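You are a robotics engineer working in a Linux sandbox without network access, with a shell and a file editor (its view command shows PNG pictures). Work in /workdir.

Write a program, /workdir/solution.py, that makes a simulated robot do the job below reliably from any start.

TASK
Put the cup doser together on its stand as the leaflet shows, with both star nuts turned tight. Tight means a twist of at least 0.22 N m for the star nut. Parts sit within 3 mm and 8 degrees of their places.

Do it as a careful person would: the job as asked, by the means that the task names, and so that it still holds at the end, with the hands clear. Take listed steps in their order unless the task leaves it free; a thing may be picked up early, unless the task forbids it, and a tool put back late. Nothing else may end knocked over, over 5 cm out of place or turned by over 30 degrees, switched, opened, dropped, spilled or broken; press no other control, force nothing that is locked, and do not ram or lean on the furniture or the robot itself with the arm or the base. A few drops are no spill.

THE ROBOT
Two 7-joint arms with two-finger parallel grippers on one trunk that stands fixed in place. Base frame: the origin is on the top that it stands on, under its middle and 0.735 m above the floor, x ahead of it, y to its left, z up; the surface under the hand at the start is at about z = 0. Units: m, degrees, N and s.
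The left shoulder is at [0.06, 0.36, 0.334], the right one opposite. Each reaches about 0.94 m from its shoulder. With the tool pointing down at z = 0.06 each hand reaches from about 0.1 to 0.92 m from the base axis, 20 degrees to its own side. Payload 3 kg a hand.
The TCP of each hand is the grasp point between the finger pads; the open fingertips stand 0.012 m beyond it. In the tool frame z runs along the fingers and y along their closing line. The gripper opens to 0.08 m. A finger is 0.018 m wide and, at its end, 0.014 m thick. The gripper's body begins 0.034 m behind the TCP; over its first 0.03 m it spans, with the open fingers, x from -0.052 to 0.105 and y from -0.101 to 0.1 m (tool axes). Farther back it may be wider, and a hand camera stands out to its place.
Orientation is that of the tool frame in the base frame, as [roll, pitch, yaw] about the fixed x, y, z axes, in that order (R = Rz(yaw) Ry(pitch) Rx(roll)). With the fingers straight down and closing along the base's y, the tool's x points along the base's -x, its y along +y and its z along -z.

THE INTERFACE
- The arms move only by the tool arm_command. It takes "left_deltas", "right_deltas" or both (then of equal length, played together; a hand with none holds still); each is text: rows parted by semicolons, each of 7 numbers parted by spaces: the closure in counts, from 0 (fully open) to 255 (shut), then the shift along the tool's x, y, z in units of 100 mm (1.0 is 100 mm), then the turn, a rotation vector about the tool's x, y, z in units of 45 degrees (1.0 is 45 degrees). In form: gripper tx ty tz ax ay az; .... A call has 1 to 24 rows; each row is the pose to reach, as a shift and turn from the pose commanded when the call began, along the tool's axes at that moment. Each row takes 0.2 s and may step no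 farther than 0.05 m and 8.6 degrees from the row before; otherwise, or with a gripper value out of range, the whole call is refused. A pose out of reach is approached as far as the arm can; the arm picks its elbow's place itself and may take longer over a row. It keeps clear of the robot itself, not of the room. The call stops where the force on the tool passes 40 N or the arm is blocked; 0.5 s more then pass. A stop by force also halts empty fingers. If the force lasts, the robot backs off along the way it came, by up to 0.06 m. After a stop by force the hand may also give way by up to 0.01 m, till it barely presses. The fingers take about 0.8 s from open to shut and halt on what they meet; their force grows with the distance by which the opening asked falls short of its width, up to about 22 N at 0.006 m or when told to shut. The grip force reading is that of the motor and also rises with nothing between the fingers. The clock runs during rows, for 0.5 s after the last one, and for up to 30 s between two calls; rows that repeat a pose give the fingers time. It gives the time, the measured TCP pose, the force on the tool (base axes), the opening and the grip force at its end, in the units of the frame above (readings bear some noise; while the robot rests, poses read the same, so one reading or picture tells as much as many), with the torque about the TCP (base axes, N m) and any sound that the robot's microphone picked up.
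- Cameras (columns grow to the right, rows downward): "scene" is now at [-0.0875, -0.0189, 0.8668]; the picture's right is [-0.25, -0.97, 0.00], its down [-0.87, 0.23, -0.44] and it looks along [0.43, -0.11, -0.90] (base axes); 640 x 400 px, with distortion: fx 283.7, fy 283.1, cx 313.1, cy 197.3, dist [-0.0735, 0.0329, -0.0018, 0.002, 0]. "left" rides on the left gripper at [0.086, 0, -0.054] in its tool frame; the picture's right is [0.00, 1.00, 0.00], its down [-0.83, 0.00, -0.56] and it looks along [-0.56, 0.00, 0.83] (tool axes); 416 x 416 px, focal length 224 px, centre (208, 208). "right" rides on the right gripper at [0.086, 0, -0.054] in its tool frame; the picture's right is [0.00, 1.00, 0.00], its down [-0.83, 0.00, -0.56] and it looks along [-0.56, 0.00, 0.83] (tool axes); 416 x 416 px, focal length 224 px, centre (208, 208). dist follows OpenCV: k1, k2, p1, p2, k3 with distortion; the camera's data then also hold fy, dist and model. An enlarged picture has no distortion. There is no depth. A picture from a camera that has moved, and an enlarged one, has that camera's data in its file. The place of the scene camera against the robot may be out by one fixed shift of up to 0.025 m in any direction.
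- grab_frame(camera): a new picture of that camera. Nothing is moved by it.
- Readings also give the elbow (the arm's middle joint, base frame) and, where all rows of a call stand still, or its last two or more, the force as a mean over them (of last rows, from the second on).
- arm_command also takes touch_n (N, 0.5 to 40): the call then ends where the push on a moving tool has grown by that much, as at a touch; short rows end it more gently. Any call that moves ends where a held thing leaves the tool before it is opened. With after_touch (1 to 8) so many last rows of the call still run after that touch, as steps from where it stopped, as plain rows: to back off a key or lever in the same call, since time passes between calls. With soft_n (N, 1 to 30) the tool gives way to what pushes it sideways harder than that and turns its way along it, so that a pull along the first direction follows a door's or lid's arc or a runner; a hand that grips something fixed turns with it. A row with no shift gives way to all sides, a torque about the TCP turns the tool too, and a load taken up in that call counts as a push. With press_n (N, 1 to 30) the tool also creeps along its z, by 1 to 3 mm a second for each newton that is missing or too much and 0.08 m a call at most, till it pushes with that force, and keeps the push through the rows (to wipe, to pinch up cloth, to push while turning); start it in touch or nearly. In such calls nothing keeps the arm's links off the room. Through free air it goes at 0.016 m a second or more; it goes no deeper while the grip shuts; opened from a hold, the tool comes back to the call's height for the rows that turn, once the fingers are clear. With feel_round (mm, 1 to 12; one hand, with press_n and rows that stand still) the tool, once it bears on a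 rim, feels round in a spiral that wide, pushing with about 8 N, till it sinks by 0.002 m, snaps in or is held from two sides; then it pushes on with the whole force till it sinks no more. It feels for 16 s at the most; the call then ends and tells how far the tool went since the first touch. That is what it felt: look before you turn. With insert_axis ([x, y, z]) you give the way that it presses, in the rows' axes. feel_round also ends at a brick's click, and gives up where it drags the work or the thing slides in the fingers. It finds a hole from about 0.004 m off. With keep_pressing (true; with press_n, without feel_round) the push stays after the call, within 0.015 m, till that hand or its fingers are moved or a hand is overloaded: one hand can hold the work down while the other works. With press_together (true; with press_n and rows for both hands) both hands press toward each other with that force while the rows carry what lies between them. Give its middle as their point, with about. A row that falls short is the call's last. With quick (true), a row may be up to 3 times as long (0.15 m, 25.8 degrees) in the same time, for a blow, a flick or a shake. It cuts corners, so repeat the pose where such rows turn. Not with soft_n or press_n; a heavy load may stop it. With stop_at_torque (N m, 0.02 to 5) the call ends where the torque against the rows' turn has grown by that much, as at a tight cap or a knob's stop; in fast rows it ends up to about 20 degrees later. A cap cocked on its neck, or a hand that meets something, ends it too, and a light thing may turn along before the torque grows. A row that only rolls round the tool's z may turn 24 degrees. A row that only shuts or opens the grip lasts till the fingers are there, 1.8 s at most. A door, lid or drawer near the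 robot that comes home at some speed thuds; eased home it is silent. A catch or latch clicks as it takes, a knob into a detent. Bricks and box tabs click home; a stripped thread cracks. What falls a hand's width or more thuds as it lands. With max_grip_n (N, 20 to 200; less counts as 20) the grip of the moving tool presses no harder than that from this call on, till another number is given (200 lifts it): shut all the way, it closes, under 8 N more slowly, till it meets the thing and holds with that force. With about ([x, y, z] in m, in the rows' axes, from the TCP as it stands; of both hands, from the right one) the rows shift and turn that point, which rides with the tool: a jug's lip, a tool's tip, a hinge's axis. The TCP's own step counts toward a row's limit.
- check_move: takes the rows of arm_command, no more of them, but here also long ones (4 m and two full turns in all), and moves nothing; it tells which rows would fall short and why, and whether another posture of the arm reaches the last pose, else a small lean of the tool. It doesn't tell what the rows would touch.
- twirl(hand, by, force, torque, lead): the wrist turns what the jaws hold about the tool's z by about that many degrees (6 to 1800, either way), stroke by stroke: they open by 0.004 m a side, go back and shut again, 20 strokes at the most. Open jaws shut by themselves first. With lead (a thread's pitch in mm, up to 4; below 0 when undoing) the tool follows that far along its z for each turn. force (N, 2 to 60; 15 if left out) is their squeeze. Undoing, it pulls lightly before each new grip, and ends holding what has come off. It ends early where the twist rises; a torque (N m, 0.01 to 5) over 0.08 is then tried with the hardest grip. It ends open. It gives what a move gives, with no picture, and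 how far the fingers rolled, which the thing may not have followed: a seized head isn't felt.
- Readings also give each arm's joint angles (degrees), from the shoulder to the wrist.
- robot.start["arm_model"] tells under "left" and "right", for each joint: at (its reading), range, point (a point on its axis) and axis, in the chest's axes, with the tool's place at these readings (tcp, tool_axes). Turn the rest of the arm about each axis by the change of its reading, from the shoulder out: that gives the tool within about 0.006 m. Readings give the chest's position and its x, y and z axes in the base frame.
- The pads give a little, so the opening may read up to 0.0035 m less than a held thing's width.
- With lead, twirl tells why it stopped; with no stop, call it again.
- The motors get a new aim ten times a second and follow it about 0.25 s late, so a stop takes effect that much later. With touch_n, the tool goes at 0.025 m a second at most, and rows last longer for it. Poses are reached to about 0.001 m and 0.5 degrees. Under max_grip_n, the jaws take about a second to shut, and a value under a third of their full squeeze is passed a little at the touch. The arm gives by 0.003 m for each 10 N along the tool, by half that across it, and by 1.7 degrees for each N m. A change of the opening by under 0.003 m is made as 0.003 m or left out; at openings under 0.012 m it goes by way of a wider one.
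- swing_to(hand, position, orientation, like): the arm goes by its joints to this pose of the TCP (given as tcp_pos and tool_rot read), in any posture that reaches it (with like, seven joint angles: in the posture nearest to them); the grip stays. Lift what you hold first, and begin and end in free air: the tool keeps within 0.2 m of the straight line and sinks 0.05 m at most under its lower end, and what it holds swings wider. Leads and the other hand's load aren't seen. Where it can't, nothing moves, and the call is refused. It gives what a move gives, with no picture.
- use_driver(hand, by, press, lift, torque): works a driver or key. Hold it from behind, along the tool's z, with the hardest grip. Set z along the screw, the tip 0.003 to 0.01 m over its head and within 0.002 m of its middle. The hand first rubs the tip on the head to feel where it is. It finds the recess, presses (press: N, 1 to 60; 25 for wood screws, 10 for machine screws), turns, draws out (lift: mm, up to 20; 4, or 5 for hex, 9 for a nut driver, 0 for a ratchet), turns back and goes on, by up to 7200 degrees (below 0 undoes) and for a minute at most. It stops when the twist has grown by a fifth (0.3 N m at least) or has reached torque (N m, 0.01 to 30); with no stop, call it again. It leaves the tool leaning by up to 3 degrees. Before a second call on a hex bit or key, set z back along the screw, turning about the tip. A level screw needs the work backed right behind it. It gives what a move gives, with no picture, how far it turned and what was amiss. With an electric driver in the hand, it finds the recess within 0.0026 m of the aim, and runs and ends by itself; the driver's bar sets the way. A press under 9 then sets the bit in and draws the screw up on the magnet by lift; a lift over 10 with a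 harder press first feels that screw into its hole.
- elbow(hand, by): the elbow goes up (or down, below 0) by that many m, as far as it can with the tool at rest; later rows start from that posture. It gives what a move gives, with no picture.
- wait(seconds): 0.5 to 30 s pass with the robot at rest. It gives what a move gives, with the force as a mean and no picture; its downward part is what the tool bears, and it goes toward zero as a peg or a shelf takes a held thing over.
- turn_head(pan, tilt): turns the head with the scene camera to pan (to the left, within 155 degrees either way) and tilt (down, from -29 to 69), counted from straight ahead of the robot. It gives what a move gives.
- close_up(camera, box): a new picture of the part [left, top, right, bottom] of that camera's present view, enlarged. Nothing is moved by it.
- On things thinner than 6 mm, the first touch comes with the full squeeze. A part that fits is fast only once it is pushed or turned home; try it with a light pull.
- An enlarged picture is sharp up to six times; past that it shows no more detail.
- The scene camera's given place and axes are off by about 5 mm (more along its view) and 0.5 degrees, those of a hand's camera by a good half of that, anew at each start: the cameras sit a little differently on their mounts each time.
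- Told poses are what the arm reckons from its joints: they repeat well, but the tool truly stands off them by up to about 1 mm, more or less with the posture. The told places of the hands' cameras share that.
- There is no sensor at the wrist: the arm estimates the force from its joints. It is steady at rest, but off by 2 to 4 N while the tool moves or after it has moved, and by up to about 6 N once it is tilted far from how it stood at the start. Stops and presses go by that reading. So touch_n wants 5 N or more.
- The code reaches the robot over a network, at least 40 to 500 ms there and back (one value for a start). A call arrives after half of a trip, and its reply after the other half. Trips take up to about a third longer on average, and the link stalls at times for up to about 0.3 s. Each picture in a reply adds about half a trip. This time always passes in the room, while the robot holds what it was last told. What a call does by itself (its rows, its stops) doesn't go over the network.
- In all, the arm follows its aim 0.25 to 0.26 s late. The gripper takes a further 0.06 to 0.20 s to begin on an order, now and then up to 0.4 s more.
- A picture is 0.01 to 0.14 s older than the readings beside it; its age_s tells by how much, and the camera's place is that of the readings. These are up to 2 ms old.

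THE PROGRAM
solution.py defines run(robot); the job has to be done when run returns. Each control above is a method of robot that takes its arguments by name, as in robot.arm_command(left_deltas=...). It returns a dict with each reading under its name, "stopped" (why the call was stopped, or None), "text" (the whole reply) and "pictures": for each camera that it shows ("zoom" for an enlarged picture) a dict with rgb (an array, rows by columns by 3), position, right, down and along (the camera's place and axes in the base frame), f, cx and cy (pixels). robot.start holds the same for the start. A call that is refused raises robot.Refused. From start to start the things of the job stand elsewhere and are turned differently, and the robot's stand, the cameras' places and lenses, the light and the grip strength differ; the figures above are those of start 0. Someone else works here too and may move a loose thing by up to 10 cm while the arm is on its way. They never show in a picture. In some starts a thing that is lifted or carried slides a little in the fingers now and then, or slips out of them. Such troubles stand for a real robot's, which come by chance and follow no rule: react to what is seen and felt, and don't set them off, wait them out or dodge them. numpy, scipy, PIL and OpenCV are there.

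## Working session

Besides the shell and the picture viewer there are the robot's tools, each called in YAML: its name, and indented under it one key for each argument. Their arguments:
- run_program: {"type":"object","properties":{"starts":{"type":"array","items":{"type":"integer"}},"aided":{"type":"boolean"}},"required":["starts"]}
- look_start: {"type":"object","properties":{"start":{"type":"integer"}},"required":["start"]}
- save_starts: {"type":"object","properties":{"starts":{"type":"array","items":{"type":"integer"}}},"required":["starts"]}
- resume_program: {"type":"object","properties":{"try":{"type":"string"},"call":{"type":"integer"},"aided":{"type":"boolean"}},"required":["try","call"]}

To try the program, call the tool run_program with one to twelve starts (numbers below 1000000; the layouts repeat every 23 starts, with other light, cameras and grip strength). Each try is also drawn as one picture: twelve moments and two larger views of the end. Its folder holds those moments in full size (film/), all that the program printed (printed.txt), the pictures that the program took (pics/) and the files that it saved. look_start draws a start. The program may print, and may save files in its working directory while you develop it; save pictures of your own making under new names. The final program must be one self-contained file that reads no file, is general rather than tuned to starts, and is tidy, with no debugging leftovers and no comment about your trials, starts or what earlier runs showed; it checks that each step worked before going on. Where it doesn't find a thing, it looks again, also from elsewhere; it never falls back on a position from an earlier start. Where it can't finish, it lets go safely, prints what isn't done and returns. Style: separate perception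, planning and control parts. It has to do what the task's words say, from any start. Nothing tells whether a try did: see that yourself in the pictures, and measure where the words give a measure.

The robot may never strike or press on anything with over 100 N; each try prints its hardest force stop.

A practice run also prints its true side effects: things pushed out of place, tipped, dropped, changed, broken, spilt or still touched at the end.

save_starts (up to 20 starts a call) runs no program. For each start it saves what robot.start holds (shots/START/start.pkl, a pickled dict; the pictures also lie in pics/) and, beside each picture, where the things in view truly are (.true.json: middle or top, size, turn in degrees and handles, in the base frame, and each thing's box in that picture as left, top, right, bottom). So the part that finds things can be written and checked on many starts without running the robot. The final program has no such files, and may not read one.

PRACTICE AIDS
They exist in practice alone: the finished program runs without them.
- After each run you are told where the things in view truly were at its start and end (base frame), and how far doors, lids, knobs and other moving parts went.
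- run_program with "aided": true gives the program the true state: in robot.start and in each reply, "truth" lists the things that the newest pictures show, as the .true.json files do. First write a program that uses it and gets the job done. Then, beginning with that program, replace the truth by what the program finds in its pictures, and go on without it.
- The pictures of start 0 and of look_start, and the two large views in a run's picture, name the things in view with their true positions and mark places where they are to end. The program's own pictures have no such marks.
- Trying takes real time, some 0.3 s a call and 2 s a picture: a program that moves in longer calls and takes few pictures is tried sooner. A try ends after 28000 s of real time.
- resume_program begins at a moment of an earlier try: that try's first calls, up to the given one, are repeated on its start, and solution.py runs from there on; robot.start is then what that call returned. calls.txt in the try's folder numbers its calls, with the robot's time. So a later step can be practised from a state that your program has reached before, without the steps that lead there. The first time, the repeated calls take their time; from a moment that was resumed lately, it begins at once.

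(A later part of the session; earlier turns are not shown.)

```bash
cd /workdir && cat src/p3_planning.py; cat src/dev_tail.py; cat t_off.py
```

```text
# --------------------------------------------------------------------------------------
# Planning
# --------------------------------------------------------------------------------------

CAMERA = np.array([0.086, 0, -0.054])       # a hand's camera and its line of sight, in the tool frame
SIGHT = np.array([-0.5624, 0, 0.8269])
FINGERTIP = 12 * MM                         # beyond the TCP
RELEASE = 3 * MM                            # how far each finger opens to let go
FIRST_TURN = 240                            # of a nut, before the fingers let go of it
PARKED = np.array([-90, 5, 0, 95, 0, 80, 0.0])


def about_z(angles):
    cos, sin, zero = np.cos(angles), np.sin(angles), np.zeros_like(angles)
    return np.stack([cos, -sin, zero, sin, cos, zero, zero, zero, zero + 1], -1).reshape(*np.shape(angles), 3, 3)


def about_y(angles):
    cos, sin, zero = np.cos(angles), np.sin(angles), np.zeros_like(angles)
    return np.stack([cos, zero, sin, zero, zero + 1, zero, -sin, zero, cos], -1).reshape(*np.shape(angles), 3, 3)


def pointing_down(yaw, tilt=0.0):
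    """A tool orientation. With no yaw its camera is on the robot's side; tilt lowers the camera."""
    return turn(z=yaw) @ turn(y=180 - tilt)


class Chain:
    """The kinematics of one arm; the left arm mirrors the right one."""
    LOW = np.array([-164, -99, -164, 6, -164, -33, -209.0])
    HIGH = np.array([164, 99, 164, 174, 164, 179, 119.0])
    UPPER_ARM, FOREARM, HAND = np.array([[0.0825, 0, 0.316], [-0.0825, 0, 0.384], [-0.088, 0, 0.207]])

    def __init__(self, side):
        mirror = 1 if side == 'right' else -1
        self.shoulder = np.array([0.06, -0.36 * mirror, 0.334])
        self.signs = np.array([mirror, 1] * 3 + [mirror])

    def forward(self, joints):
        """The tool's pose, and points along the middle of the arm."""
        q = np.radians(joints * self.signs)
        upper = about_z(q[0]) @ about_y(q[1]) @ about_z(q[2])
        fore = upper @ about_y(q[3])
        hand = fore @ about_z(q[4]) @ about_y(q[5])
        elbow = self.shoulder + upper @ self.UPPER_ARM
        wrist = elbow + fore @ self.FOREARM
        links = np.vstack([elbow, np.linspace(elbow + fore[:, 0] * self.FOREARM[0], wrist, 6)])
        return make_pose(wrist + hand @ self.HAND, hand @ about_z(q[6])), links

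    def postures(self, pose):
        """Joint angles that reach a pose clear of the mast, for many angles of the last joint."""
        q7 = np.radians(np.arange(self.LOW[6], self.HIGH[6], 1.5)) * self.signs[6]
        hand = pose[:3, :3] @ about_z(-q7)
        reach = pose[:3, 3] - hand @ self.HAND - self.shoulder
        a, b = np.linalg.norm(self.UPPER_ARM), np.linalg.norm(self.FOREARM)
        bend = np.arcsin(self.UPPER_ARM[0] / a) - np.arcsin(self.FOREARM[0] / b)
        local = np.einsum('nji,nj->ni', hand, reach)
        found = []
        with np.errstate(invalid='ignore'):
            q4 = np.arccos(((reach ** 2).sum(1) - a * a - b * b) / (2 * a * b)) + bend
            fore = self.UPPER_ARM @ about_y(q4) + self.FOREARM
            spread = np.arccos(fore[:, 2] / np.hypot(local[:, 0], local[:, 2]))
            for q6 in np.arctan2(-local[:, 0], local[:, 2]) + [spread, -spread]:
                turned = np.einsum('nij,nj->ni', about_y(q6), local)
                q5 = np.arctan2(fore[:, 1], fore[:, 0]) - np.arctan2(turned[:, 1], turned[:, 0])
                upper = hand @ about_y(-q6) @ about_z(-q5) @ about_y(-q4)
                forearm = self.shoulder + np.linspace(upper @ self.UPPER_ARM, reach, 7)
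                clear = np.hypot(forearm[..., 0] - mast_x(forearm[..., 2]), forearm[..., 1]).min(0) > 0.125
                found += [np.c_[np.arctan2(k * upper[:, 1, 2], k * upper[:, 0, 2]), k * np.arccos(upper[:, 2, 2]),
                                np.arctan2(k * upper[:, 2, 1], -k * upper[:, 2, 0]), q4, q5, q6, q7][clear]
                          for k in (1, -1)]
            joints = np.degrees(np.vstack(found)) * self.signs
            joints[:, :6] = (joints[:, :6] + 180) % 360 - 180
            return joints[(self.slack(joints) > 3) & (np.abs(joints[:, [2, 4]]).max(1) < 100)]

    def swing(self, start, end, step, angle):
        """The tool's poses after the start of a swing by the joints, easing in and out."""
        poses = [self.forward(joints)[0] for joints in np.linspace(start, end, 25)]
        rows = np.cumsum([0] + [max(np.divide(apart(a, b), (step, angle))) + 1e-6 for a, b in zip(poses, poses[1:])])
        speeds = np.r_[0.3, 0.65, np.ones(max(0, int(np.ceil(rows[-1] - 1.9)))), 0.65, 0.3]
        shares = np.interp(np.cumsum(speeds) / speeds.sum() * rows[-1], rows, np.linspace(0, 1, 25))
        return [self.forward(start + share * (end - start))[0] for share in shares]

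    def slack(self, joints):
        return np.minimum(joints - self.LOW, self.HIGH - joints).min(-1)

    def strain(self, joints):
        """How awkward a posture is: near a joint's limit, twisted or stretched."""
        return (0.3 * np.maximum(15 - self.slack(joints), 0) + 0.1 * np.maximum(55 - joints[..., 3], 0)
                + np.abs(joints - (0, 0, 0, 0, 0, 0, -45)) @ (0.006, 0, 0.02, 0, 0.02, 0, 0.006))

    def posture(self, pose, near=None):
        """The least awkward posture that reaches a pose, or one near to a given posture."""
        options = self.postures(pose)
        if not len(options):
            return None
        cost = self.strain(options) + (0 if near is None else 0.1 * np.linalg.norm(options - near, axis=1))
        return options[cost.argmin()]

    def follow(self, poses):
        """Postures for poses in a row, with no jump between them."""
        joints = []
        for pose in poses:
            posture = self.posture(pose, *joints[-1:])
            if posture is None or (joints and np.abs(posture - joints[-1]).max() > 45):
                return None
            joints.append(posture)
        return np.array(joints)


class Space:
    """The table and everything on it that an arm has to keep clear of."""

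    def __init__(self, bodies):
        self.tree = cKDTree(np.vstack([body.surface for body in bodies]))

    def gap(self, body, limit=0.015):
        near = self.tree.data[self.tree.query_ball_point(body.middle, body.shape.radius + limit)]
        return body.shape.distance(apply(inverse(body.pose), near), limit)

    def tool_gap(self, tool, riders, limit=0.015):
        """The least gap around the bodies that ride with the tool, which are given in its frame."""
        return min(self.gap(rider.moved(tool @ rider.pose), limit) for rider in riders)

    def arm_gap(self, chain, joints):
        """The least gap around an arm's links, also to the shoulder of the other arm as it is parked."""
        tool, links = chain.forward(joints)
        hand = apply(tool, [(0, 0.07, -0.09), (0, -0.07, -0.09), (0, 0, -0.16), (0, 0, -0.22), (0, 0, -0.28)])
        offsets = np.vstack([links, hand]) - chain.shoulder * (1, -1, 1)
        offsets[:, 0] -= np.clip(offsets[:, 0], -0.105, 0.105)
        return min(self.tree.query(links)[0].min() - 0.075, links[:, 2].min() - 0.08,
                   (np.linalg.norm(offsets, axis=1) - np.repeat([0.16, 0.126], [len(links), len(hand)])).min())


def hand_at(opening, pose=np.eye(4)):
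    return Body(hand_shape(round(opening, 3)), pose)


@dataclass
class Approach:
    """A straight way in through `poses`, begun in `posture`."""
    side: str
    poses: list
    posture: np.ndarray
    cost: float


def approach(side, space, poses, cost=0.0):
    chain = Chain(side)
    joints = chain.follow(poses) if cost < np.inf else None
    if joints is None or min(space.arm_gap(chain, posture) for posture in joints) < 0:
        return None
    return Approach(side, poses, joints[0], cost + chain.strain(joints).max())


def cheapest(options):
    return min((option for option in options if option), key=lambda option: option.cost, default=None)


def tightness(gap):
    """The cost of passing something at a small gap."""
    return 25 * (max(0.0, 1 - gap / 0.015)) ** 2


def way_gap(space, poses, riders):
    """The least gap on the way through poses, tried from its far end, where it is tightest."""
    way = poses[:1] + [pose for a, b in zip(poses, poses[1:]) for pose in between(a, b, 0.03, 15)]
    gap = np.inf
    for pose in reversed(way):
        gap = min(gap, space.tool_gap(pose, riders))
        if gap < 0:
            break
    return gap


def clearance(chain, space, joints, riders):
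    tool = chain.forward(joints)[0]
    lowest = min(apply(tool, rider.surface)[:, 2].min() for rider in riders)
    return min(space.tool_gap(tool, riders, 0.03), space.arm_gap(chain, joints) + 0.02, lowest - 0.01)


def detours(a, halfway, b):
    """Lists of poses to go by between two others, each with how far along the way it lies; the shortest first."""
    straight = make_pose((a[:3, 3] + b[:3, 3]) / 2, halfway[:3, :3])
    yield []
    for rise in (0.03, 0.07, 0.12, 0.2):
        up = shift(z=rise)
        first, last = (0, up @ a), (1, up @ b)
        middles = [(0.5, up @ halfway), (0.5, up @ straight)]
        yield from ([middles[0]], [middles[1]], [first], [last], [first, last], [first, middles[1], last])
        for angle in range(0, 360, 60):
            aside = shift(*0.1 * unit(angle), rise)
            yield from ([(0.5, aside @ straight)], [(0, aside @ a)], [(1, aside @ b)], [first, (0.5, aside @ straight), last])


def routes(chain, space, start, end, riders):
    """Lists of postures to swing through from one posture to another, over or around whatever is in the way."""
    ends = [(chain.forward(joints)[0], clearance(chain, space, joints, riders) - 3 * MM) for joints in (start, end)]

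    def clear(first, second, margin):
        count = int(np.abs(second - first) @ (0.6, 0.6, 0.4, 0.5, 0.25, 0.25, 0.12) / 1.3) + 2
        for share in sorted(np.linspace(0, 1, count), key=lambda share: abs(share - 0.5)):
            joints = first + share * (second - first)
            tool = chain.forward(joints)[0]
            needed = min(margin, *(gap + 0.12 * apart(tool, pose)[0] for pose, gap in ends))
            if clearance(chain, space, joints, riders) < needed:
                return False
        return True

    for margin in (0.025, 0.012):
        for detour in detours(ends[0][0], chain.forward((start + end) / 2)[0], ends[1][0]):
            stops = [start, *(chain.posture(pose, start + share * (end - start)) for share, pose in detour), end]
            if all(stop is not None for stop in stops) and all(clear(*pair, margin) for pair in zip(stops, stops[1:])):
                yield stops[1:]


def hidden_share(points, tool, bodies):
    """How much of the points the bodies hide from the camera of a tool at that pose."""
    eye = apply(tool, CAMERA)
    return np.any([body.shape.hides(apply(inverse(body.pose), points), apply(inverse(body.pose), eye), 0)
                   for body in bodies], axis=0).mean()


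def viewpoints(space, point, distance, bodies):
    """The clear poses from which a hand's camera sees the table around a point, with their costs."""
    around = point + at_height(0.06 * unit(np.arange(0, 360, 45)), 0)
    found = []
    for yaw, tilt in itertools.product(range(0, 360, 30), (-20, 0, 15)):
        tool = pointing_down(yaw, tilt)
        tool = shift(*point - apply(tool, CAMERA + distance * SIGHT)) @ tool
        if space.tool_gap(tool, [hand_at(0.08)], 0.04) > 0.035:
            found.append((10 * hidden_share(around, tool, bodies) + 0.03 * abs(tilt + 15), tool))
    return found


@dataclass
class Grip:
    """A way to take a part: the poses above it, just over it and around it."""
    poses: list
    width: float
    opening: float
    cost: float


def holds(part, makeshift):
    """Where the fingers can close on a part: a point on its top face, the hand's yaws there, and the width."""
    kind, tipped = part.kind, lean(part.pose)
    top = np.array([0, 0, kind.shape.height])
    if tipped >= 135:
        yield np.zeros(3), range(0, 360, 30 if kind is NUT else 15), 2 * kind.shape.blocks[0].outline.radius
    elif tipped > 45 or kind is SCRAPER:
        yield top, (0, 180), kind.width
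    else:
        yield top, range(0, 360, 30 if kind is NUT else 15), kind.width
    if kind is SCRAPER and makeshift:
        yield from ((top + (x * MM, 0, 0), (0, 180), 14 * MM) for x in (-30, -55))
        yield from ((top + (0, y * MM, 0), (90, 270), kind.width) for y in (-18.2, 18.2))


def grips(part, space, makeshift=False):
    """The clear ways to take a part from above; makeshift ones only do for putting it down elsewhere."""
    tipped = lean(part.pose)
    facing = turn(z=heading(part.pose @ turn(y=-tipped)))
    inward = part.pose[:3, 2] * (1 if tipped >= 135 else -1)
    found = []
    for number, (point, yaws, width) in enumerate(holds(part, makeshift)):
        usual = part.kind.overlap
        for yaw, tilt in itertools.product(yaws, (0, -15, 15, -30, 28, -45) if makeshift else [0]):
            for play, overlap, cost in ((7 * MM, usual, 0), (4 * MM, usual, 4), (4 * MM, 5.5 * MM, 8)):
                tool = (shift(*apply(part.pose, point) + inward * overlap / 2) @ facing @ pointing_down(yaw, tilt)
                        @ shift(z=overlap / 2 - FINGERTIP))
                hand = hand_at(width + 2 * play)
                rise = max(0, 2 * MM - apply(tool, hand.surface)[:, 2].min())
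                tool = shift(z=rise) @ tool
                near = tool @ shift(z=-overlap - 0.012 - 0.0003 * abs(tilt) - (45 < tipped < 135) * width / 3)
                above = near @ shift(z=-max(0.05, 0.115 - near[2, 3]))
                gap = way_gap(space, [above, near, tool], [hand]) if rise < 3 * MM else 0
                if gap > 3 * MM and hand.shape.distance(apply(inverse(tool), part.surface), 1) > 2 * MM:
                    left_over = lean(standing(part.moved(inverse(tool) @ part.pose))) if tipped > 45 else 0
                    found.append(Grip([above, near, tool], width, width + 2 * play,
                                      cost + tightness(gap) + 0.1 * abs(tilt) + left_over + 2 * number))
                    break
    return found


def held_squarely(load):
    """Whether a part sits upright in the middle of the fingers."""
    top = apply(load.pose, (0, 0, load.shape.height))
    return lean(load.pose) > 168 and np.hypot(*top[:2]) < 8 * MM and top[2] < FINGERTIP - 3 * MM


def standing(load):
    """The pose, as near to upright as the hand allows, in which its load can be stood on the table."""
    hand = hand_at(load.kind.width + 0.014)
    needed = np.degrees(np.arctan2(-load.pose[0, 2], -load.pose[2, 2]))
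    for tilt in np.linspace(np.clip(needed, -56, 56), 0, 20):
        pose = grounded(load.kind, pointing_down(0, tilt) @ load.pose)
        if apply(pose @ inverse(load.pose), hand.surface)[:, 2].min() > 1.5 * MM:
            break
    return shift(*-pose[:2, 3]) @ pose


def fittings(seat, place, space, held):
    """The clear ways to bring a part, held at `held` in the tool's frame, to its place.

    Each is a cost and the tool's poses above the stand, at the mouth of the seat, and as far down as the hand can go;
    for a nut, those of its first turn follow.
    """
    kind = seat.kind
    hand = hand_at(kind.width + 2 * RELEASE)
    found = []
    for yaw in headings_alike(kind):
        seated = place @ turn(z=yaw) @ inverse(held)
        for short in np.arange(0, seat.depth - 0.012, 0.002):
            gap = space.tool_gap(shift(z=short) @ seated, [hand])
            if gap > 2.5 * MM:
                poses = [shift(z=z) @ seated for z in (0.145 - place[2, 3], seat.depth + 3 * MM, short)]
                if kind is NUT:
                    poses += [poses[1] @ turn(z=angle) for angle in range(30, FIRST_TURN + 1, 30)]
                gap = way_gap(space, poses, [hand])
                if gap > 2.5 * MM:
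                    found.append((tightness(gap) + 1000 * short, poses))
                break
    return found


def headings_alike(kind):
    return np.arange(0, 360, 360 / kind.symmetry if kind.symmetry and kind is not NUT else 15)


# ---- development only ----
import pickle, time, traceback, sys, builtins
np.set_printoptions(precision=4, suppress=True, linewidth=200)
LOG = dict(pics=[], fits=[], calls=[], stocks=[])
T0 = time.time(); LIMIT = 3300; _OUT = []; _NOTES = []
def _p(*a): _OUT.append(' '.join(map(str, (f'[{len(LOG["calls"])}]', *a))))
def print(*a, **k):
    _p('>>', *a)
    if not str(a[0]).startswith('CONFIRM'): _NOTES.append(_OUT[-1])
class TimeUp(Exception): pass
_call = Link.call
def call(self, control, **a):
    if self.readings['t'] > LIMIT + self.robot.start.get('t', 0): raise TimeUp()
    try: r = _call(self, control, **a)
    except Setback as e: _p('REFUSED', e, {k: np.round(v, 3) if isinstance(v, list) else v for k, v in a.items() if 'deltas' not in k}); raise
    keep = {k: v for k, v in r.items() if k != 'pictures'}
    LOG['calls'].append((control, a, keep))
    opts = {k: v for k, v in a.items() if not k.endswith('deltas')}
    extra = {k: v for k, v in keep.items() if not k.startswith(('left_', 'right_', 'chest', 'head', 'text', 'stopped', 'left joints', 'right joints', 'truth', 'stops so far'))}
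    extra.pop('stops so far', None)
    if control == 'twirl' or 'press_n' in a or (r.get('stopped') and not ('touch_n' in a and 'as much as was asked' in r['stopped'] and sys._getframe(2).f_code.co_name == 'push_down')) or 'stop_at_torque' in a:
        side = a.get('hand') or ('left' if 'left_deltas' in a else 'right')
        _p('  call', control, side, {k: v for k, v in opts.items() if k not in ('position', 'orientation', 'like', 'insert_axis', 'hand')}, 'stopped:', str(r.get('stopped')).split('; the commanded')[0], r.get(side + '_tcp_pos'), 'F', r.get(side + '_ft_force'), 'T', r.get(side + '_wrist_torque'), 'w', r.get(side + '_width'), extra)
    elif set(extra) - {'t'} and control != 'close_up': _p('  extra', extra)
    return r
Link.call = call
def _keep(self, cam, p):
    p.index = len(LOG['pics'])
    LOG['pics'].append(dict(cam=cam, call=len(LOG['calls']), jpg=cv2.imencode('.png', p.rgb)[1], pose=p.pose, focal=p.focal, centre=p.centre))
    return p
_look, _tiles, _ov = Arm.look, Head.tiles, Head.overview
Arm.look = lambda self, *a: _keep(self, self.side, _look(self, *a))
Head.tiles = lambda self: [_keep(self, 'scene', p) for p in _tiles(self)]
Head.overview = lambda self: _keep(self, 'scene', _ov(self))
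def _name(b):
    return b.kind.name if b.kind else 'stand' if b.shape is STAND else 'leaflet' if b.shape is LEAFLET else 'trunk' if b.shape is TRUNK else ('fingers', 2 * (b.shape.blocks[0].outline.centre[1] - b.shape.blocks[0].outline.halves[1]))
def _wrap(name):
    f = globals()[name]
    def g(picture, body, play, others=(), *a, **k):
        m = f(picture, body, play, others, *a, **k)
        caller = sys._getframe(1).f_code.co_name
        if caller not in ('search', 'find_stand', '<genexpr>', '<listcomp>') and hasattr(picture, 'index'):
            d = (m.body.pose[:3, 3] - body.pose[:3, 3]) * 1000; rv = rotation_vector(m.body.pose @ inverse(body.pose))
            LOG['fits'].append(dict(pic=picture.index, caller=caller, how=name, name=_name(body), start=body.pose.copy(), pose=m.body.pose.copy(), support=m.support, play=vars(play), others=[(_name(o), o.pose.copy()) for o in others]))
            _p(f'  {name} p{picture.index} {caller} {_name(body)} sup {m.support:.2f} shown {m.shown:.2f}' + (f' col {m.colour:.2f}' if body.kind else ''), 'd', d.round(2), 'r', rv.round(2))
        return m
    globals()[name] = g
_wrap('fit'); _wrap('locate')
def _trace(cls, name, show):
    f = getattr(cls, name)
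    def g(self, *a, **k):
        _p(name, show(self, *a), f't={self.link.readings["t"]} real={time.time() - T0:.0f} cpu={time.process_time():.0f}')
        return f(self, *a, **k)
    setattr(cls, name, g)
def _desc(b): return f'{b.kind.name} {b.middle[:2].round(3).tolist()}' + (f' lean {lean(b.pose):.0f}' if lean(b.pose) > 1 else '')
_trace(Job, 'fit_part', lambda s, seat: f'==== {SEATS.index(seat)} {seat.kind.name}')
_trace(Job, 'grip', lambda s, arm, pick: f'{arm.side} {_desc(pick.part)} cost {pick.cost:.1f} tilt {180 - lean(pick.grip.poses[-1]):.0f} q {arm.joints}')
_trace(Job, 'relocate', lambda s, part, seat: _desc(part))
_trace(Job, 'put_down', lambda s, arm, seat: '')
_trace(Job, 'retighten', lambda s, p, h: h)
_trace(Job, 'press_home', lambda s, p, h: round(h * 1000, 1))
_trace(Job, 'take_stock', lambda s: '')
_trace(Job, 'line_up', lambda s, arm, seat: f'{arm.side} w {arm.width} held {arm.load.pose[:3, 3] * 1000}')
_hos = Job.height_over_seat
def height_over_seat(self, arm, seat):
    h = _hos(self, arm, seat); _p('HEIGHT', seat.kind.name, h and round(h * 1000, 1), 'tcp', arm.height); return h
Job.height_over_seat = height_over_seat
_pd = Arm.push_down
def push_down(self, level, step, force, sway_about=None):
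    _pd(self, level, step, force, sway_about); _p('  pushed', force, 'sway' if sway_about is not None else '', 'to', round(level * 1000, 1), 'at', round(self.height * 1000, 1), 'F', self.reading('ft_force'))
Arm.push_down = push_down
_st = Arm.start_thread
def start_thread(self, d):
    r = _st(self, d); _p('  caught', r, [(c[2][self.side + '_tcp_pos'][2], c[2][self.side + '_ft_force'][2]) for c in LOG['calls'][-4:]]); return r
Arm.start_thread = start_thread
_trace(Job, 'slide_home', lambda s, p: f'seated {p.seated * 1000:.1f} short {p.short * 1000:.1f}')
_trace(Job, 'screw_on', lambda s, p: f'seated {p.seated * 1000:.1f} q {p.arm.joints} held {p.arm.load.pose[:3, 3] * 1000}')
_disc = Workplace.discover
def discover(self, pictures, *a, **k):
    n = len(self.loose); before = [(_name(b), b.pose.copy()) for b in self.bodies()]; missing = [k_.name for k_ in self.missing()]; _disc(self, pictures, *a, **k)
    LOG['stocks'].append(dict(pics=[p.index for p in pictures], before=before, missing=missing, found=[(b.kind.name, b.pose.copy()) for b in self.loose[n:]]))
    _p('  discover', [p.index for p in pictures], [_desc(b) for b in self.loose[n:]], 'missing', [k.name for k in self.missing()])
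Workplace.discover = discover
_sw = Arm.swing
def swing(self, stops):
    try: _sw(self, stops)
    finally: _p('  swung', self.side, len(stops), self.joints, 'dq', (self.joints - stops[-1]).round(), 'elbow off %.3f' % np.linalg.norm(self.chain.forward(self.joints)[1][0] - self.chain.forward(stops[-1])[1][0]), 'err %.4f %.2f' % apart(self.pose, self.chain.forward(stops[-1])[0]))
Arm.swing = swing
_routes = routes
def routes(chain, space, start, end, riders):
    t = time.process_time()
    yield from _routes(chain, space, start, end, riders)
    _p('  ROUTE exhausted', round(time.process_time() - t, 1), start, end, [round(clearance(chain, space, q, riders), 4) for q in (start, end)])
_cal = calibrate
def calibrate(views, stand):
    m, s = _cal(views, stand); _p('calibrated', m[:3, 3] * 1000, rotation_vector(m), s.pose[:3, 3], heading(s.pose)); return m, s
_KN = {k.name: k for k in KINDS}
STATES = {}
_fp = Job.fit_part
def fit_part(self, seat):
    w = self.workplace
    STATES[len(LOG['calls'])] = dict(t=self.link.readings['t'], seat=SEATS.index(seat), stand=w.stand.pose.copy(), leaflets=[l.pose.copy() for l in w.leaflets], loose=[(b.kind.name, b.pose.copy()) for b in w.loose],
        fitted={SEATS.index(s): p.copy() for s, p in w.fitted.items()}, ground=list(w.ground), mounts={s: a.mount for s, a in self.arms.items()}, error=self.head.error, stale=w.stale,
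        loads={s: (a.load.kind.name, a.load.pose.copy(), a.shut_width) for s, a in self.arms.items() if a.load}, joints={s: a.joints for s, a in self.arms.items()})
    if seat not in w.fitted or self.placing: _fp(self, seat)
Job.fit_part = fit_part
def _restore(self, S):
    w = self.workplace
    w.stand = Body(STAND, S['stand']); w.leaflets = [Body(LEAFLET, p) for p in S['leaflets']]; w.loose = [part_at(_KN[n], p) for n, p in S['loose']]
    w.fitted = {SEATS[i]: p for i, p in S['fitted'].items()}; w.ground = S['ground']; self.head.error = S['error']; w.stale = S['stale']
    for s, a in self.arms.items(): a.mount = S['mounts'][s]
    for s, (n, p, width) in S['loads'].items(): a = self.arms[s]; a.load = part_at(_KN[n], p); a.shut_width = width; a.closure = 255
_run = run
def run(robot):
    if robot.start.get('t', 1) > 0:
        S = pickle.load(open('/workdir/resume.pkl', 'rb'))
        if 'left_tcp_pos' not in robot.start: robot.start = robot.wait(seconds=0.5)
        Job.survey = lambda self: _restore(self, S); Job.clear_ahead = lambda self: None
    try: _run(robot)
    except TimeUp: print('TIME UP')
    except Exception: print(traceback.format_exc()[-700:])
    finally:
        LOG['states'] = STATES
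        pickle.dump(LOG, open('log.pkl', 'wb')); _p('END real', round(time.time() - T0), 'cpu', round(time.process_time()))
        open('dev.txt', 'w').write('\n'.join(_OUT) + '\n'); builtins.print('\n'.join(n[:700] for n in _NOTES[-4:]), len(_NOTES), _OUT[-1])
"""offline harness: job_from(state) builds a Job with a fake robot"""
import sys,time,pickle,glob
src=''.join(open(f).read() for f in sorted(glob.glob('/workdir/src/p[1-9]_*.py'))); exec(src)
np.set_printoptions(precision=3,suppress=True,linewidth=190)
KN={k.name:k for k in KINDS}
def set_joints(job,side,q):
    p=Chain(side).forward(np.array(q,float))[0]; r=job.link.readings
    r[side+'_tcp_pos']=p[:3,3].tolist(); r[side+'_tool_rot']=Rotation.from_matrix(p[:3,:3]).as_euler('xyz',True).tolist(); r[side+'_joint angles']=list(q)
class Fake:
    start={f'{s}_{k}':v for s in('left','right') for k,v in dict(tcp_pos=[0,0,0],tool_rot=[0,0,0],width=0.08).items()}
def job_from(S):
    job=Job(Fake()); w=job.workplace
    for s in job.arms: set_joints(job,s,S.get('joints',{}).get(s,PARKED))
    w.stand=Body(STAND,S['stand']); w.leaflets=[Body(LEAFLET,p) for p in S['leaflets']]; w.loose=[part_at(KN[n],p) for n,p in S['loose']]
    w.fitted={SEATS[i]:p for i,p in S['fitted'].items()}; w.ground=S['ground']; w.stale=False
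    return job
def states(run): return pickle.load(open(f'/workdir/runs/{run}/log.pkl','rb'))['states']
```

```bash
cd /workdir && cat src/p1_geometry.py
```

```text
"""Assembles the cup doser on its stand, in the order of the leaflet.

Sections: geometry (poses and measured shapes), perception (edge models matched to
pictures), planning (reach and clearance), control (the arms) and the job itself.
Lengths are in metres and angles in degrees, except that shapes are given in millimetres.
"""
import contextlib
import copy
import functools
import itertools
from dataclasses import dataclass

import cv2
import numpy as np
from scipy.optimize import least_squares
from scipy.spatial import cKDTree
from scipy.spatial.transform import Rotation

MM = 0.001


# --------------------------------------------------------------------------------------
# Geometry
# --------------------------------------------------------------------------------------

def make_pose(position=(0, 0, 0), rotation=np.eye(3)):
    pose = np.eye(4)
    pose[:3, :3], pose[:3, 3] = rotation, position
    return pose


def shift(x=0.0, y=0.0, z=0.0):
    return make_pose((x, y, z))


def spin(rotation_vector):
    return Rotation.from_rotvec(rotation_vector, degrees=True).as_matrix()


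def turn(x=0.0, y=0.0, z=0.0):
    return make_pose(rotation=spin([x, y, z]))


def rotation_vector(pose):
    return Rotation.from_matrix(pose[:3, :3]).as_rotvec(degrees=True)


def inverse(pose):
    return make_pose(-pose[:3, :3].T @ pose[:3, 3], pose[:3, :3].T)


def apply(pose, points):
    return np.asarray(points) @ pose[:3, :3].T + pose[:3, 3]


def heading(pose):
    return np.degrees(np.arctan2(pose[1, 0], pose[0, 0]))


def lean(pose):
    """Angle between a pose's z axis and the vertical."""
    return np.degrees(np.arccos(np.clip(pose[2, 2], -1, 1)))


def apart(a, b):
    """Distance and angle between two poses."""
    return np.linalg.norm(a[:3, 3] - b[:3, 3]), np.linalg.norm(rotation_vector(inverse(a) @ b))


def close(a, b, distance, angle):
    return all(np.less(apart(a, b), (distance, angle)))


def blend(a, b, share):
    return make_pose(a[:3, 3] + (b[:3, 3] - a[:3, 3]) * share, a[:3, :3] @ spin(rotation_vector(inverse(a) @ b) * share))


def between(a, b, step, angle):
    """Evenly spaced poses after a, up to and including b."""
    count = int(np.ceil(max(*np.divide(apart(a, b), (step, angle)), 1e-6)))
    return [blend(a, b, share) for share in np.arange(1, count + 1) / count]


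def at_level(pose, z):
    return shift(z=z - pose[2, 3]) @ pose


def unit(degrees):
    angle = np.radians(degrees)
    return np.stack([np.cos(angle), np.sin(angle)], -1)


def at_height(points, z):
    return np.c_[points, np.broadcast_to(z, len(points))]


def slab_span(start, direction, half):
    """Where lines enter and leave the slab |s| < half."""
    direction = np.where(np.abs(direction) < 1e-9, 1e-9, direction)
    a, b = (-half - start) / direction, (half - start) / direction
    return np.minimum(a, b), np.maximum(a, b)


class Circle:
    def __init__(self, radius, centre=(0, 0)):
        self.radius, self.centre = radius * MM, np.array(centre) * MM

    def loop(self, spacing):
        """Points along the outline and its directions there."""
        angles = np.linspace(0, 360, max(10, int(2 * np.pi * self.radius / spacing)), endpoint=False)
        return self.centre + self.radius * unit(angles), unit(angles + 90)

    def extremes(self, eye):
        """The places of the upright edges that are seen from an eye."""
        offset = eye[:2] - self.centre
        if np.hypot(*offset) <= self.radius:
            return np.zeros((0, 2))
        spread = np.arccos(self.radius / np.hypot(*offset)) * np.array([1, -1])
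        return self.centre + self.radius * unit(np.degrees(np.arctan2(offset[1], offset[0]) + spread))

    def span(self, start, direction, grow):
        start = start - self.centre
        a, b = (direction ** 2).sum(1) + 1e-14, (start * direction).sum(1)
        root = np.sqrt(np.maximum(b * b - a * ((start ** 2).sum(1) - (self.radius + grow) ** 2), 0))
        return (-b - root) / a, (-b + root) / a

    def distance(self, points):
        return np.hypot(points[:, 0] - self.centre[0], points[:, 1] - self.centre[1]) - self.radius


class Polygon:
    """A convex outline with pairs of parallel sides; the first pair faces along x."""

    def __init__(self, widths, centre=(0, 0)):
        self.halves, self.centre = np.array(widths) * MM / 2, np.array(centre) * MM
        sides = unit(np.arange(2 * len(widths)) * 180 / len(widths))
        self.normals, halves = sides[:len(widths)], np.tile(self.halves, 2)
        self.corners = self.centre + [np.linalg.solve(sides[[i - 1, i]], halves[[i - 1, i]])
                                      for i in range(len(sides))]

    def loop(self, spacing):
        points, directions = [], []
        for a, b in zip(self.corners, np.roll(self.corners, -1, 0)):
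            count = max(2, int(np.hypot(*(b - a)) / spacing))
            points.append(a + np.outer((np.arange(count) + 0.5) / count, b - a))
            directions.append(np.tile((b - a) / np.hypot(*(b - a)), (count, 1)))
        return np.vstack(points), np.vstack(directions)

    def extremes(self, eye):
        return self.corners

    def span(self, start, direction, grow):
        enter, leave = slab_span((start - self.centre) @ self.normals.T, direction @ self.normals.T,
                                 self.halves + grow)
        return enter.max(1), leave.min(1)

    def distance(self, points):
        return (np.abs((points[:, :2] - self.centre) @ self.normals.T) - self.halves).max(1)


def rectangle(x0, x1, y0, y1):
    return Polygon((abs(x1 - x0), abs(y1 - y0)), ((x0 + x1) / 2, (y0 + y1) / 2))


def hexagon(width):
    return Polygon((width,) * 3)


def star(radius, depth, z):
    """Edge points and directions of a six-lobed outline with a lobe along x."""
    angles = np.arange(0, 360, 5.0)
    points = unit(angles) * (radius + depth * np.cos(np.radians(6 * angles)))[:, None] * MM
    directions = np.roll(points, -1, 0) - np.roll(points, 1, 0)
    return at_height(points, z * MM), at_height(directions / np.hypot(*directions.T)[:, None], 0)


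class Block:
    """An upright prism with holes through it. `edges` names those that show in pictures."""

    def __init__(self, outline, bottom, top, holes=(), edges='top bottom sides', spacing=1.5):
        self.outline, self.holes, self.edges = outline, holes, edges
        self.bottom, self.top, self.spacing = bottom * MM, top * MM, spacing * MM

    def loops(self):
        for outline in (self.outline, *self.holes):
            points, directions = outline.loop(self.spacing)
            for name, z in (('top', self.top), ('bottom', self.bottom)):
                if name in self.edges:
                    yield at_height(points, z), at_height(directions, 0)

    def sides(self, eye):
        heights = np.arange(self.bottom + self.spacing, self.top - self.spacing / 2, self.spacing)
        for place in self.outline.extremes(eye) if 'sides' in self.edges else ():
            yield at_height(np.tile(place, (len(heights), 1)), heights), np.tile([0, 0, 1.0], (len(heights), 1))

    def hides(self, points, sight, grow):
        enter, leave = slab_span(points[:, 2] - (self.top + self.bottom) / 2, sight[:, 2],
                                 (self.top - self.bottom) / 2 + grow)
        near, far = self.outline.span(points[:, :2], sight[:, :2], grow)
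        enter, leave = np.maximum(np.maximum(enter, near), 0), np.minimum(np.minimum(leave, far), 1)
        hidden = enter < leave
        for hole in self.holes if hidden.any() else ():
            near, far = hole.span(points[:, :2], sight[:, :2], -grow)
            hidden &= (near > enter) | (far < leave)
        return hidden

    def distance(self, points):
        return np.maximum(self.outline.distance(points),
                          np.maximum(points[:, 2] - self.top, self.bottom - points[:, 2]))

    def surface(self):
        spacing = max(4 * MM, 1.5 * self.spacing)
        rim = np.vstack([self.outline.loop(spacing)[0], getattr(self.outline, 'corners', np.zeros((0, 2)))])
        levels = np.linspace(self.bottom, self.top, int((self.top - self.bottom) / (1.5 * spacing)) + 2)
        face = np.array(list(itertools.product(*(np.arange(a, b, 1.5 * spacing)
                                                 for a, b in zip(rim.min(0), rim.max(0))))))
        return np.vstack([at_height(rim, z) for z in levels]
                         + [at_height(face[self.outline.distance(face) < 0], self.top)])


class Shape:
    """A rigid body made of blocks, with the edges by which it is recognised."""

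    def __init__(self, *blocks, loops=()):
        self.blocks = blocks
        self.loops = [loop for block in blocks for loop in block.loops()] + list(loops)
        self.surface = np.vstack([block.surface for block in blocks])
        self.low, self.high = self.surface.min(0), self.surface.max(0)
        self.middle, self.height = (self.low + self.high) / 2, self.high[2]
        self.radius = np.linalg.norm(self.surface - self.middle, axis=1).max()

    def edges(self, eye):
        lines = self.loops + [side for block in self.blocks for side in block.sides(eye)]
        return np.vstack([points for points, _ in lines]), np.vstack([along for _, along in lines])

    def hides(self, points, eye, grow):
        """Which of the points this shape, thickened by `grow`, hides from the eye."""
        return np.any([block.hides(points, eye - points, grow) for block in self.blocks], axis=0)

    def distance(self, points, limit):
        """How near the points come to this shape (below zero: inside it), up to `limit`."""
        points = points[np.all((points > self.low - limit) & (points < self.high + limit), axis=1)]
        return min(block.distance(points[(points[:, 2] > block.bottom - limit) & (points[:, 2] < block.top + limit)])
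                   .min(initial=limit) for block in self.blocks)


def tube(inner, outer, bottom, top, **options):
    return Block(Circle(outer), bottom, top, [Circle(inner)], **options)


def box(x0, x1, y0, y1, bottom, top, edges='', **options):
    return Block(rectangle(x0, x1, y0, y1), bottom, top, edges=edges, **options)


def disc(hole_radius, hub_radius):
    holes = [Circle(hole_radius, HOLE_CIRCLE / MM * unit(60 * i)) for i in range(6)]
    return Shape(Block(Circle(77.7), 0, 6, holes, edges='top', spacing=3),
                 Block(Circle(hub_radius), 6, 26, [hexagon(24.3)], edges='top sides', spacing=2))


@functools.lru_cache(maxsize=64)
def hand_shape(opening):
    """The gripper with its camera, in the tool frame."""
    half = opening / MM / 2
    fingers = [box(-wide, wide, side * (half + inner), side * (half + outer), back, front)
               for side in (1, -1)
               for wide, inner, outer, back, front in ((9, 0, 14.5, -6, 12), (10, 6, 21, -14, -6),
                                                       (10.5, 11, 26.5, -34, -14))]
    return Shape(*fingers, box(-22, 22, -103, 103, -118, -34, spacing=8), box(-53, -22, -17, 17, -81, -43),
                 box(69, 106, -14, 14, -83, -46), box(22, 69, -8, 8, -98, -70),
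                 Block(Circle(47), -290, -95, edges='', spacing=12),
                 box(-35, 35, 0, 90, -162, -118, spacing=12))


HOLE_CIRCLE = 55 * MM
POST = 112 * MM

# The stand's origin is under the shaft, and its x axis points at the post.
STAND = Shape(box(-95, 144.5, -99, 88, 0, 12, edges='top', spacing=4),
              Block(Circle(79.8), 12, 16, edges='top', spacing=3),
              Block(hexagon(24), 16, 87.5, spacing=2), Block(hexagon(19), 87.5, 91, edges='top'),
              Block(Circle(3.9), 91, 107, edges='sides'),
              Block(Polygon((14, 14), (112, 0)), 12, 100, spacing=2),
              Block(Polygon((10, 10), (112, 0)), 100, 103, edges='top'),
              Block(Circle(3.9, (112, 0)), 103, 119, edges='sides'))

# The leaflet's origin is the middle of its lower edge; its z axis is the printed side.
LEAFLET = Shape(box(0, 305, -210, 210, -4, 0, edges='top', spacing=6))
LEAFLET_SLOPE = turn(y=-63.5)
LEAFLET_PROP = Shape(*(box(0.5 * z, 190 - 0.3 * z, -210, 210, z - 25, z, spacing=10) for z in range(25, 226, 25)))


def mast_x(z):
    """Where the mast, which leans back, stands at a height."""
    return -0.13 * (z - 0.11)


# The mast and the arms' bases, the latter with the berth that the robot itself gives them.
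TRUNK = Shape(Block(Circle(48), 0, 92, edges='', spacing=4), box(-108, 71, -30, 30, 90, 110, spacing=3),
              *(Block(Circle(22, (mast_x(z * MM) / MM, 0)), z, z + 60, edges='', spacing=6) for z in range(110, 660, 60)),
              *(block for y in (-360, 360) for block in (
                  Block(Circle(80, (60, y)), 150, 420, edges='', spacing=6),
                  Block(Circle(106, (60, y)), 0, 152, edges='', spacing=5),
                  box(-95, 60, y - 106, y + 106, 0, 152, spacing=5))))


@dataclass(frozen=True, eq=False)
class Kind:
    """A kind of part. Its origin is the middle of its underside, as it is fitted."""
    name: str
    shape: Shape
    colour: str
    share: float          # the least share of its area that shows this colour
    symmetry: int = 1     # how many turns about z look alike; 0 for a round part
    width: float = 0.0    # across the place where it is gripped
    overlap: float = 0.0  # how far the fingertips reach down past its top
    tumbles: tuple = ()   # the tilts, other than upright, at which it comes to rest
    push_fit: bool = False


RING = Kind('thrust ring', Shape(tube(14.5, 21.7, 0, 10)), 'brass', 0.08, 0, 44 * MM, 8 * MM)
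SLEEVE = Kind('post sleeve', Shape(tube(10.25, 14.8, 0, 71, spacing=2)), 'dark', 0.05, 0, 30 * MM, 13 * MM, (90,))
CUP_DISC = Kind('cup disc', disc(15.3, 20.2), 'pale', 0.3, 6, 41 * MM, 11 * MM)
CUP = Kind('dosing cup', Shape(tube(13.7, 15, 0, 38.5), tube(15, 18.4, 14.5, 17)),
           'dark', 0.15, 0, 30 * MM, 12 * MM, (99, 180))
SPACER = Kind('dose spacer', Shape(tube(14.5, 20.8, 0, 14)), 'orange', 0.1, 0, 42 * MM, 9 * MM)
LINER_DISC = Kind('liner disc', disc(12.3, 20.7), 'pale', 0.3, 6, 42 * MM, 13 * MM)
LINER = Kind('cup liner', Shape(tube(10, 12, 1, 30, edges='bottom sides'), tube(10, 11, 0, 1, edges=''),
                                tube(13, 16.9, 30, 40, edges='top sides'), tube(10, 16.9, 30, 31, edges='bottom')),
             'blue', 0.4, 0, 34 * MM, 8 * MM, (80, 180), push_fit=True)
SCRAPER = Kind('scraper', Shape(Block(Polygon((29.7, 29.7)), 0, 20, [Polygon((14.7, 14.7))]),
                                box(-78, -15, -7, 7, 11, 20, edges='top bottom sides', spacing=2.5),
                                box(-76, -33, -3, 3, 0, 11)), 'red', 0.45, 1, 30 * MM, 13 * MM)
NUT = Kind('star nut', Shape(Block(Circle(17), 0, 6, edges='bottom'), Block(Circle(17), 6, 20.5, edges=''),
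                             loops=[star(16.5, 1.5, 22), star(18.5, 1.5, 20)]),
           'grey', 0.6, 6, 35 * MM, 8 * MM, (90, 180))
KINDS = (RING, SLEEVE, CUP_DISC, CUP, SPACER, LINER_DISC, LINER, SCRAPER, NUT)


@dataclass(frozen=True, eq=False)
class Seat:
    """Where a part belongs: on the stand, or on the disc that `on` names."""
    kind: Kind
    pose: np.ndarray
    depth: float          # how far the part slides on its shaft or in its hole
    on: Kind = None


def holes(kind, on, z, depth):
    return [Seat(kind, shift(*HOLE_CIRCLE * unit(60 * i), z), depth, on) for i in range(6)]


# The leaflet's steps 2 to 9.
SEATS = [Seat(SLEEVE, shift(POST, 0, 12 * MM), 91 * MM), Seat(RING, shift(z=16 * MM), 75 * MM),
         Seat(CUP_DISC, shift(z=26 * MM), 65 * MM),
         *holes(CUP, CUP_DISC, -8.5 * MM, 14.5 * MM),
         Seat(SPACER, shift(z=52 * MM), 39 * MM),
         Seat(LINER_DISC, shift(z=66 * MM), 25 * MM),
         *holes(LINER, LINER_DISC, -24 * MM, 30 * MM),
         Seat(SCRAPER, shift(POST, 0, 83 * MM), 20 * MM),
         Seat(NUT, shift(z=92 * MM), 15 * MM), Seat(NUT, shift(POST, 0, 103 * MM), 16 * MM)]


def last_seat(kind):
    return next(seat for seat in reversed(SEATS) if seat.kind is kind)


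@dataclass(eq=False)
class Body:
    """A shape at a pose; `kind` is given for the doser's parts."""
    shape: Shape
    pose: np.ndarray
    kind: Kind = None

    @property
    def middle(self):
        return apply(self.pose, self.shape.middle)

    @property
    def surface(self):
        return apply(self.pose, self.shape.surface)

    def moved(self, pose):
        return Body(self.shape, pose, self.kind)


def part_at(kind, pose):
    return Body(kind.shape, pose, kind)


def grounded(kind, pose):
    """A part's pose, raised or lowered until it touches the table."""
    return shift(z=-apply(pose, kind.shape.surface)[:, 2].min()) @ pose


def at_rest(part):
    """A part, put straight in the nearest of the ways in which it can rest on the table."""
    kind = part.kind
    tilt = min((0, *kind.tumbles), key=lambda tilt: abs(tilt - lean(part.pose)))
    yaw = heading(part.pose @ turn(y=-tilt)) if kind.symmetry or tilt % 180 else 0
    pose = grounded(kind, turn(z=yaw) @ turn(y=tilt))
    return part.moved(shift(*(part.middle - apply(pose, kind.shape.middle))[:2]) @ pose)
```

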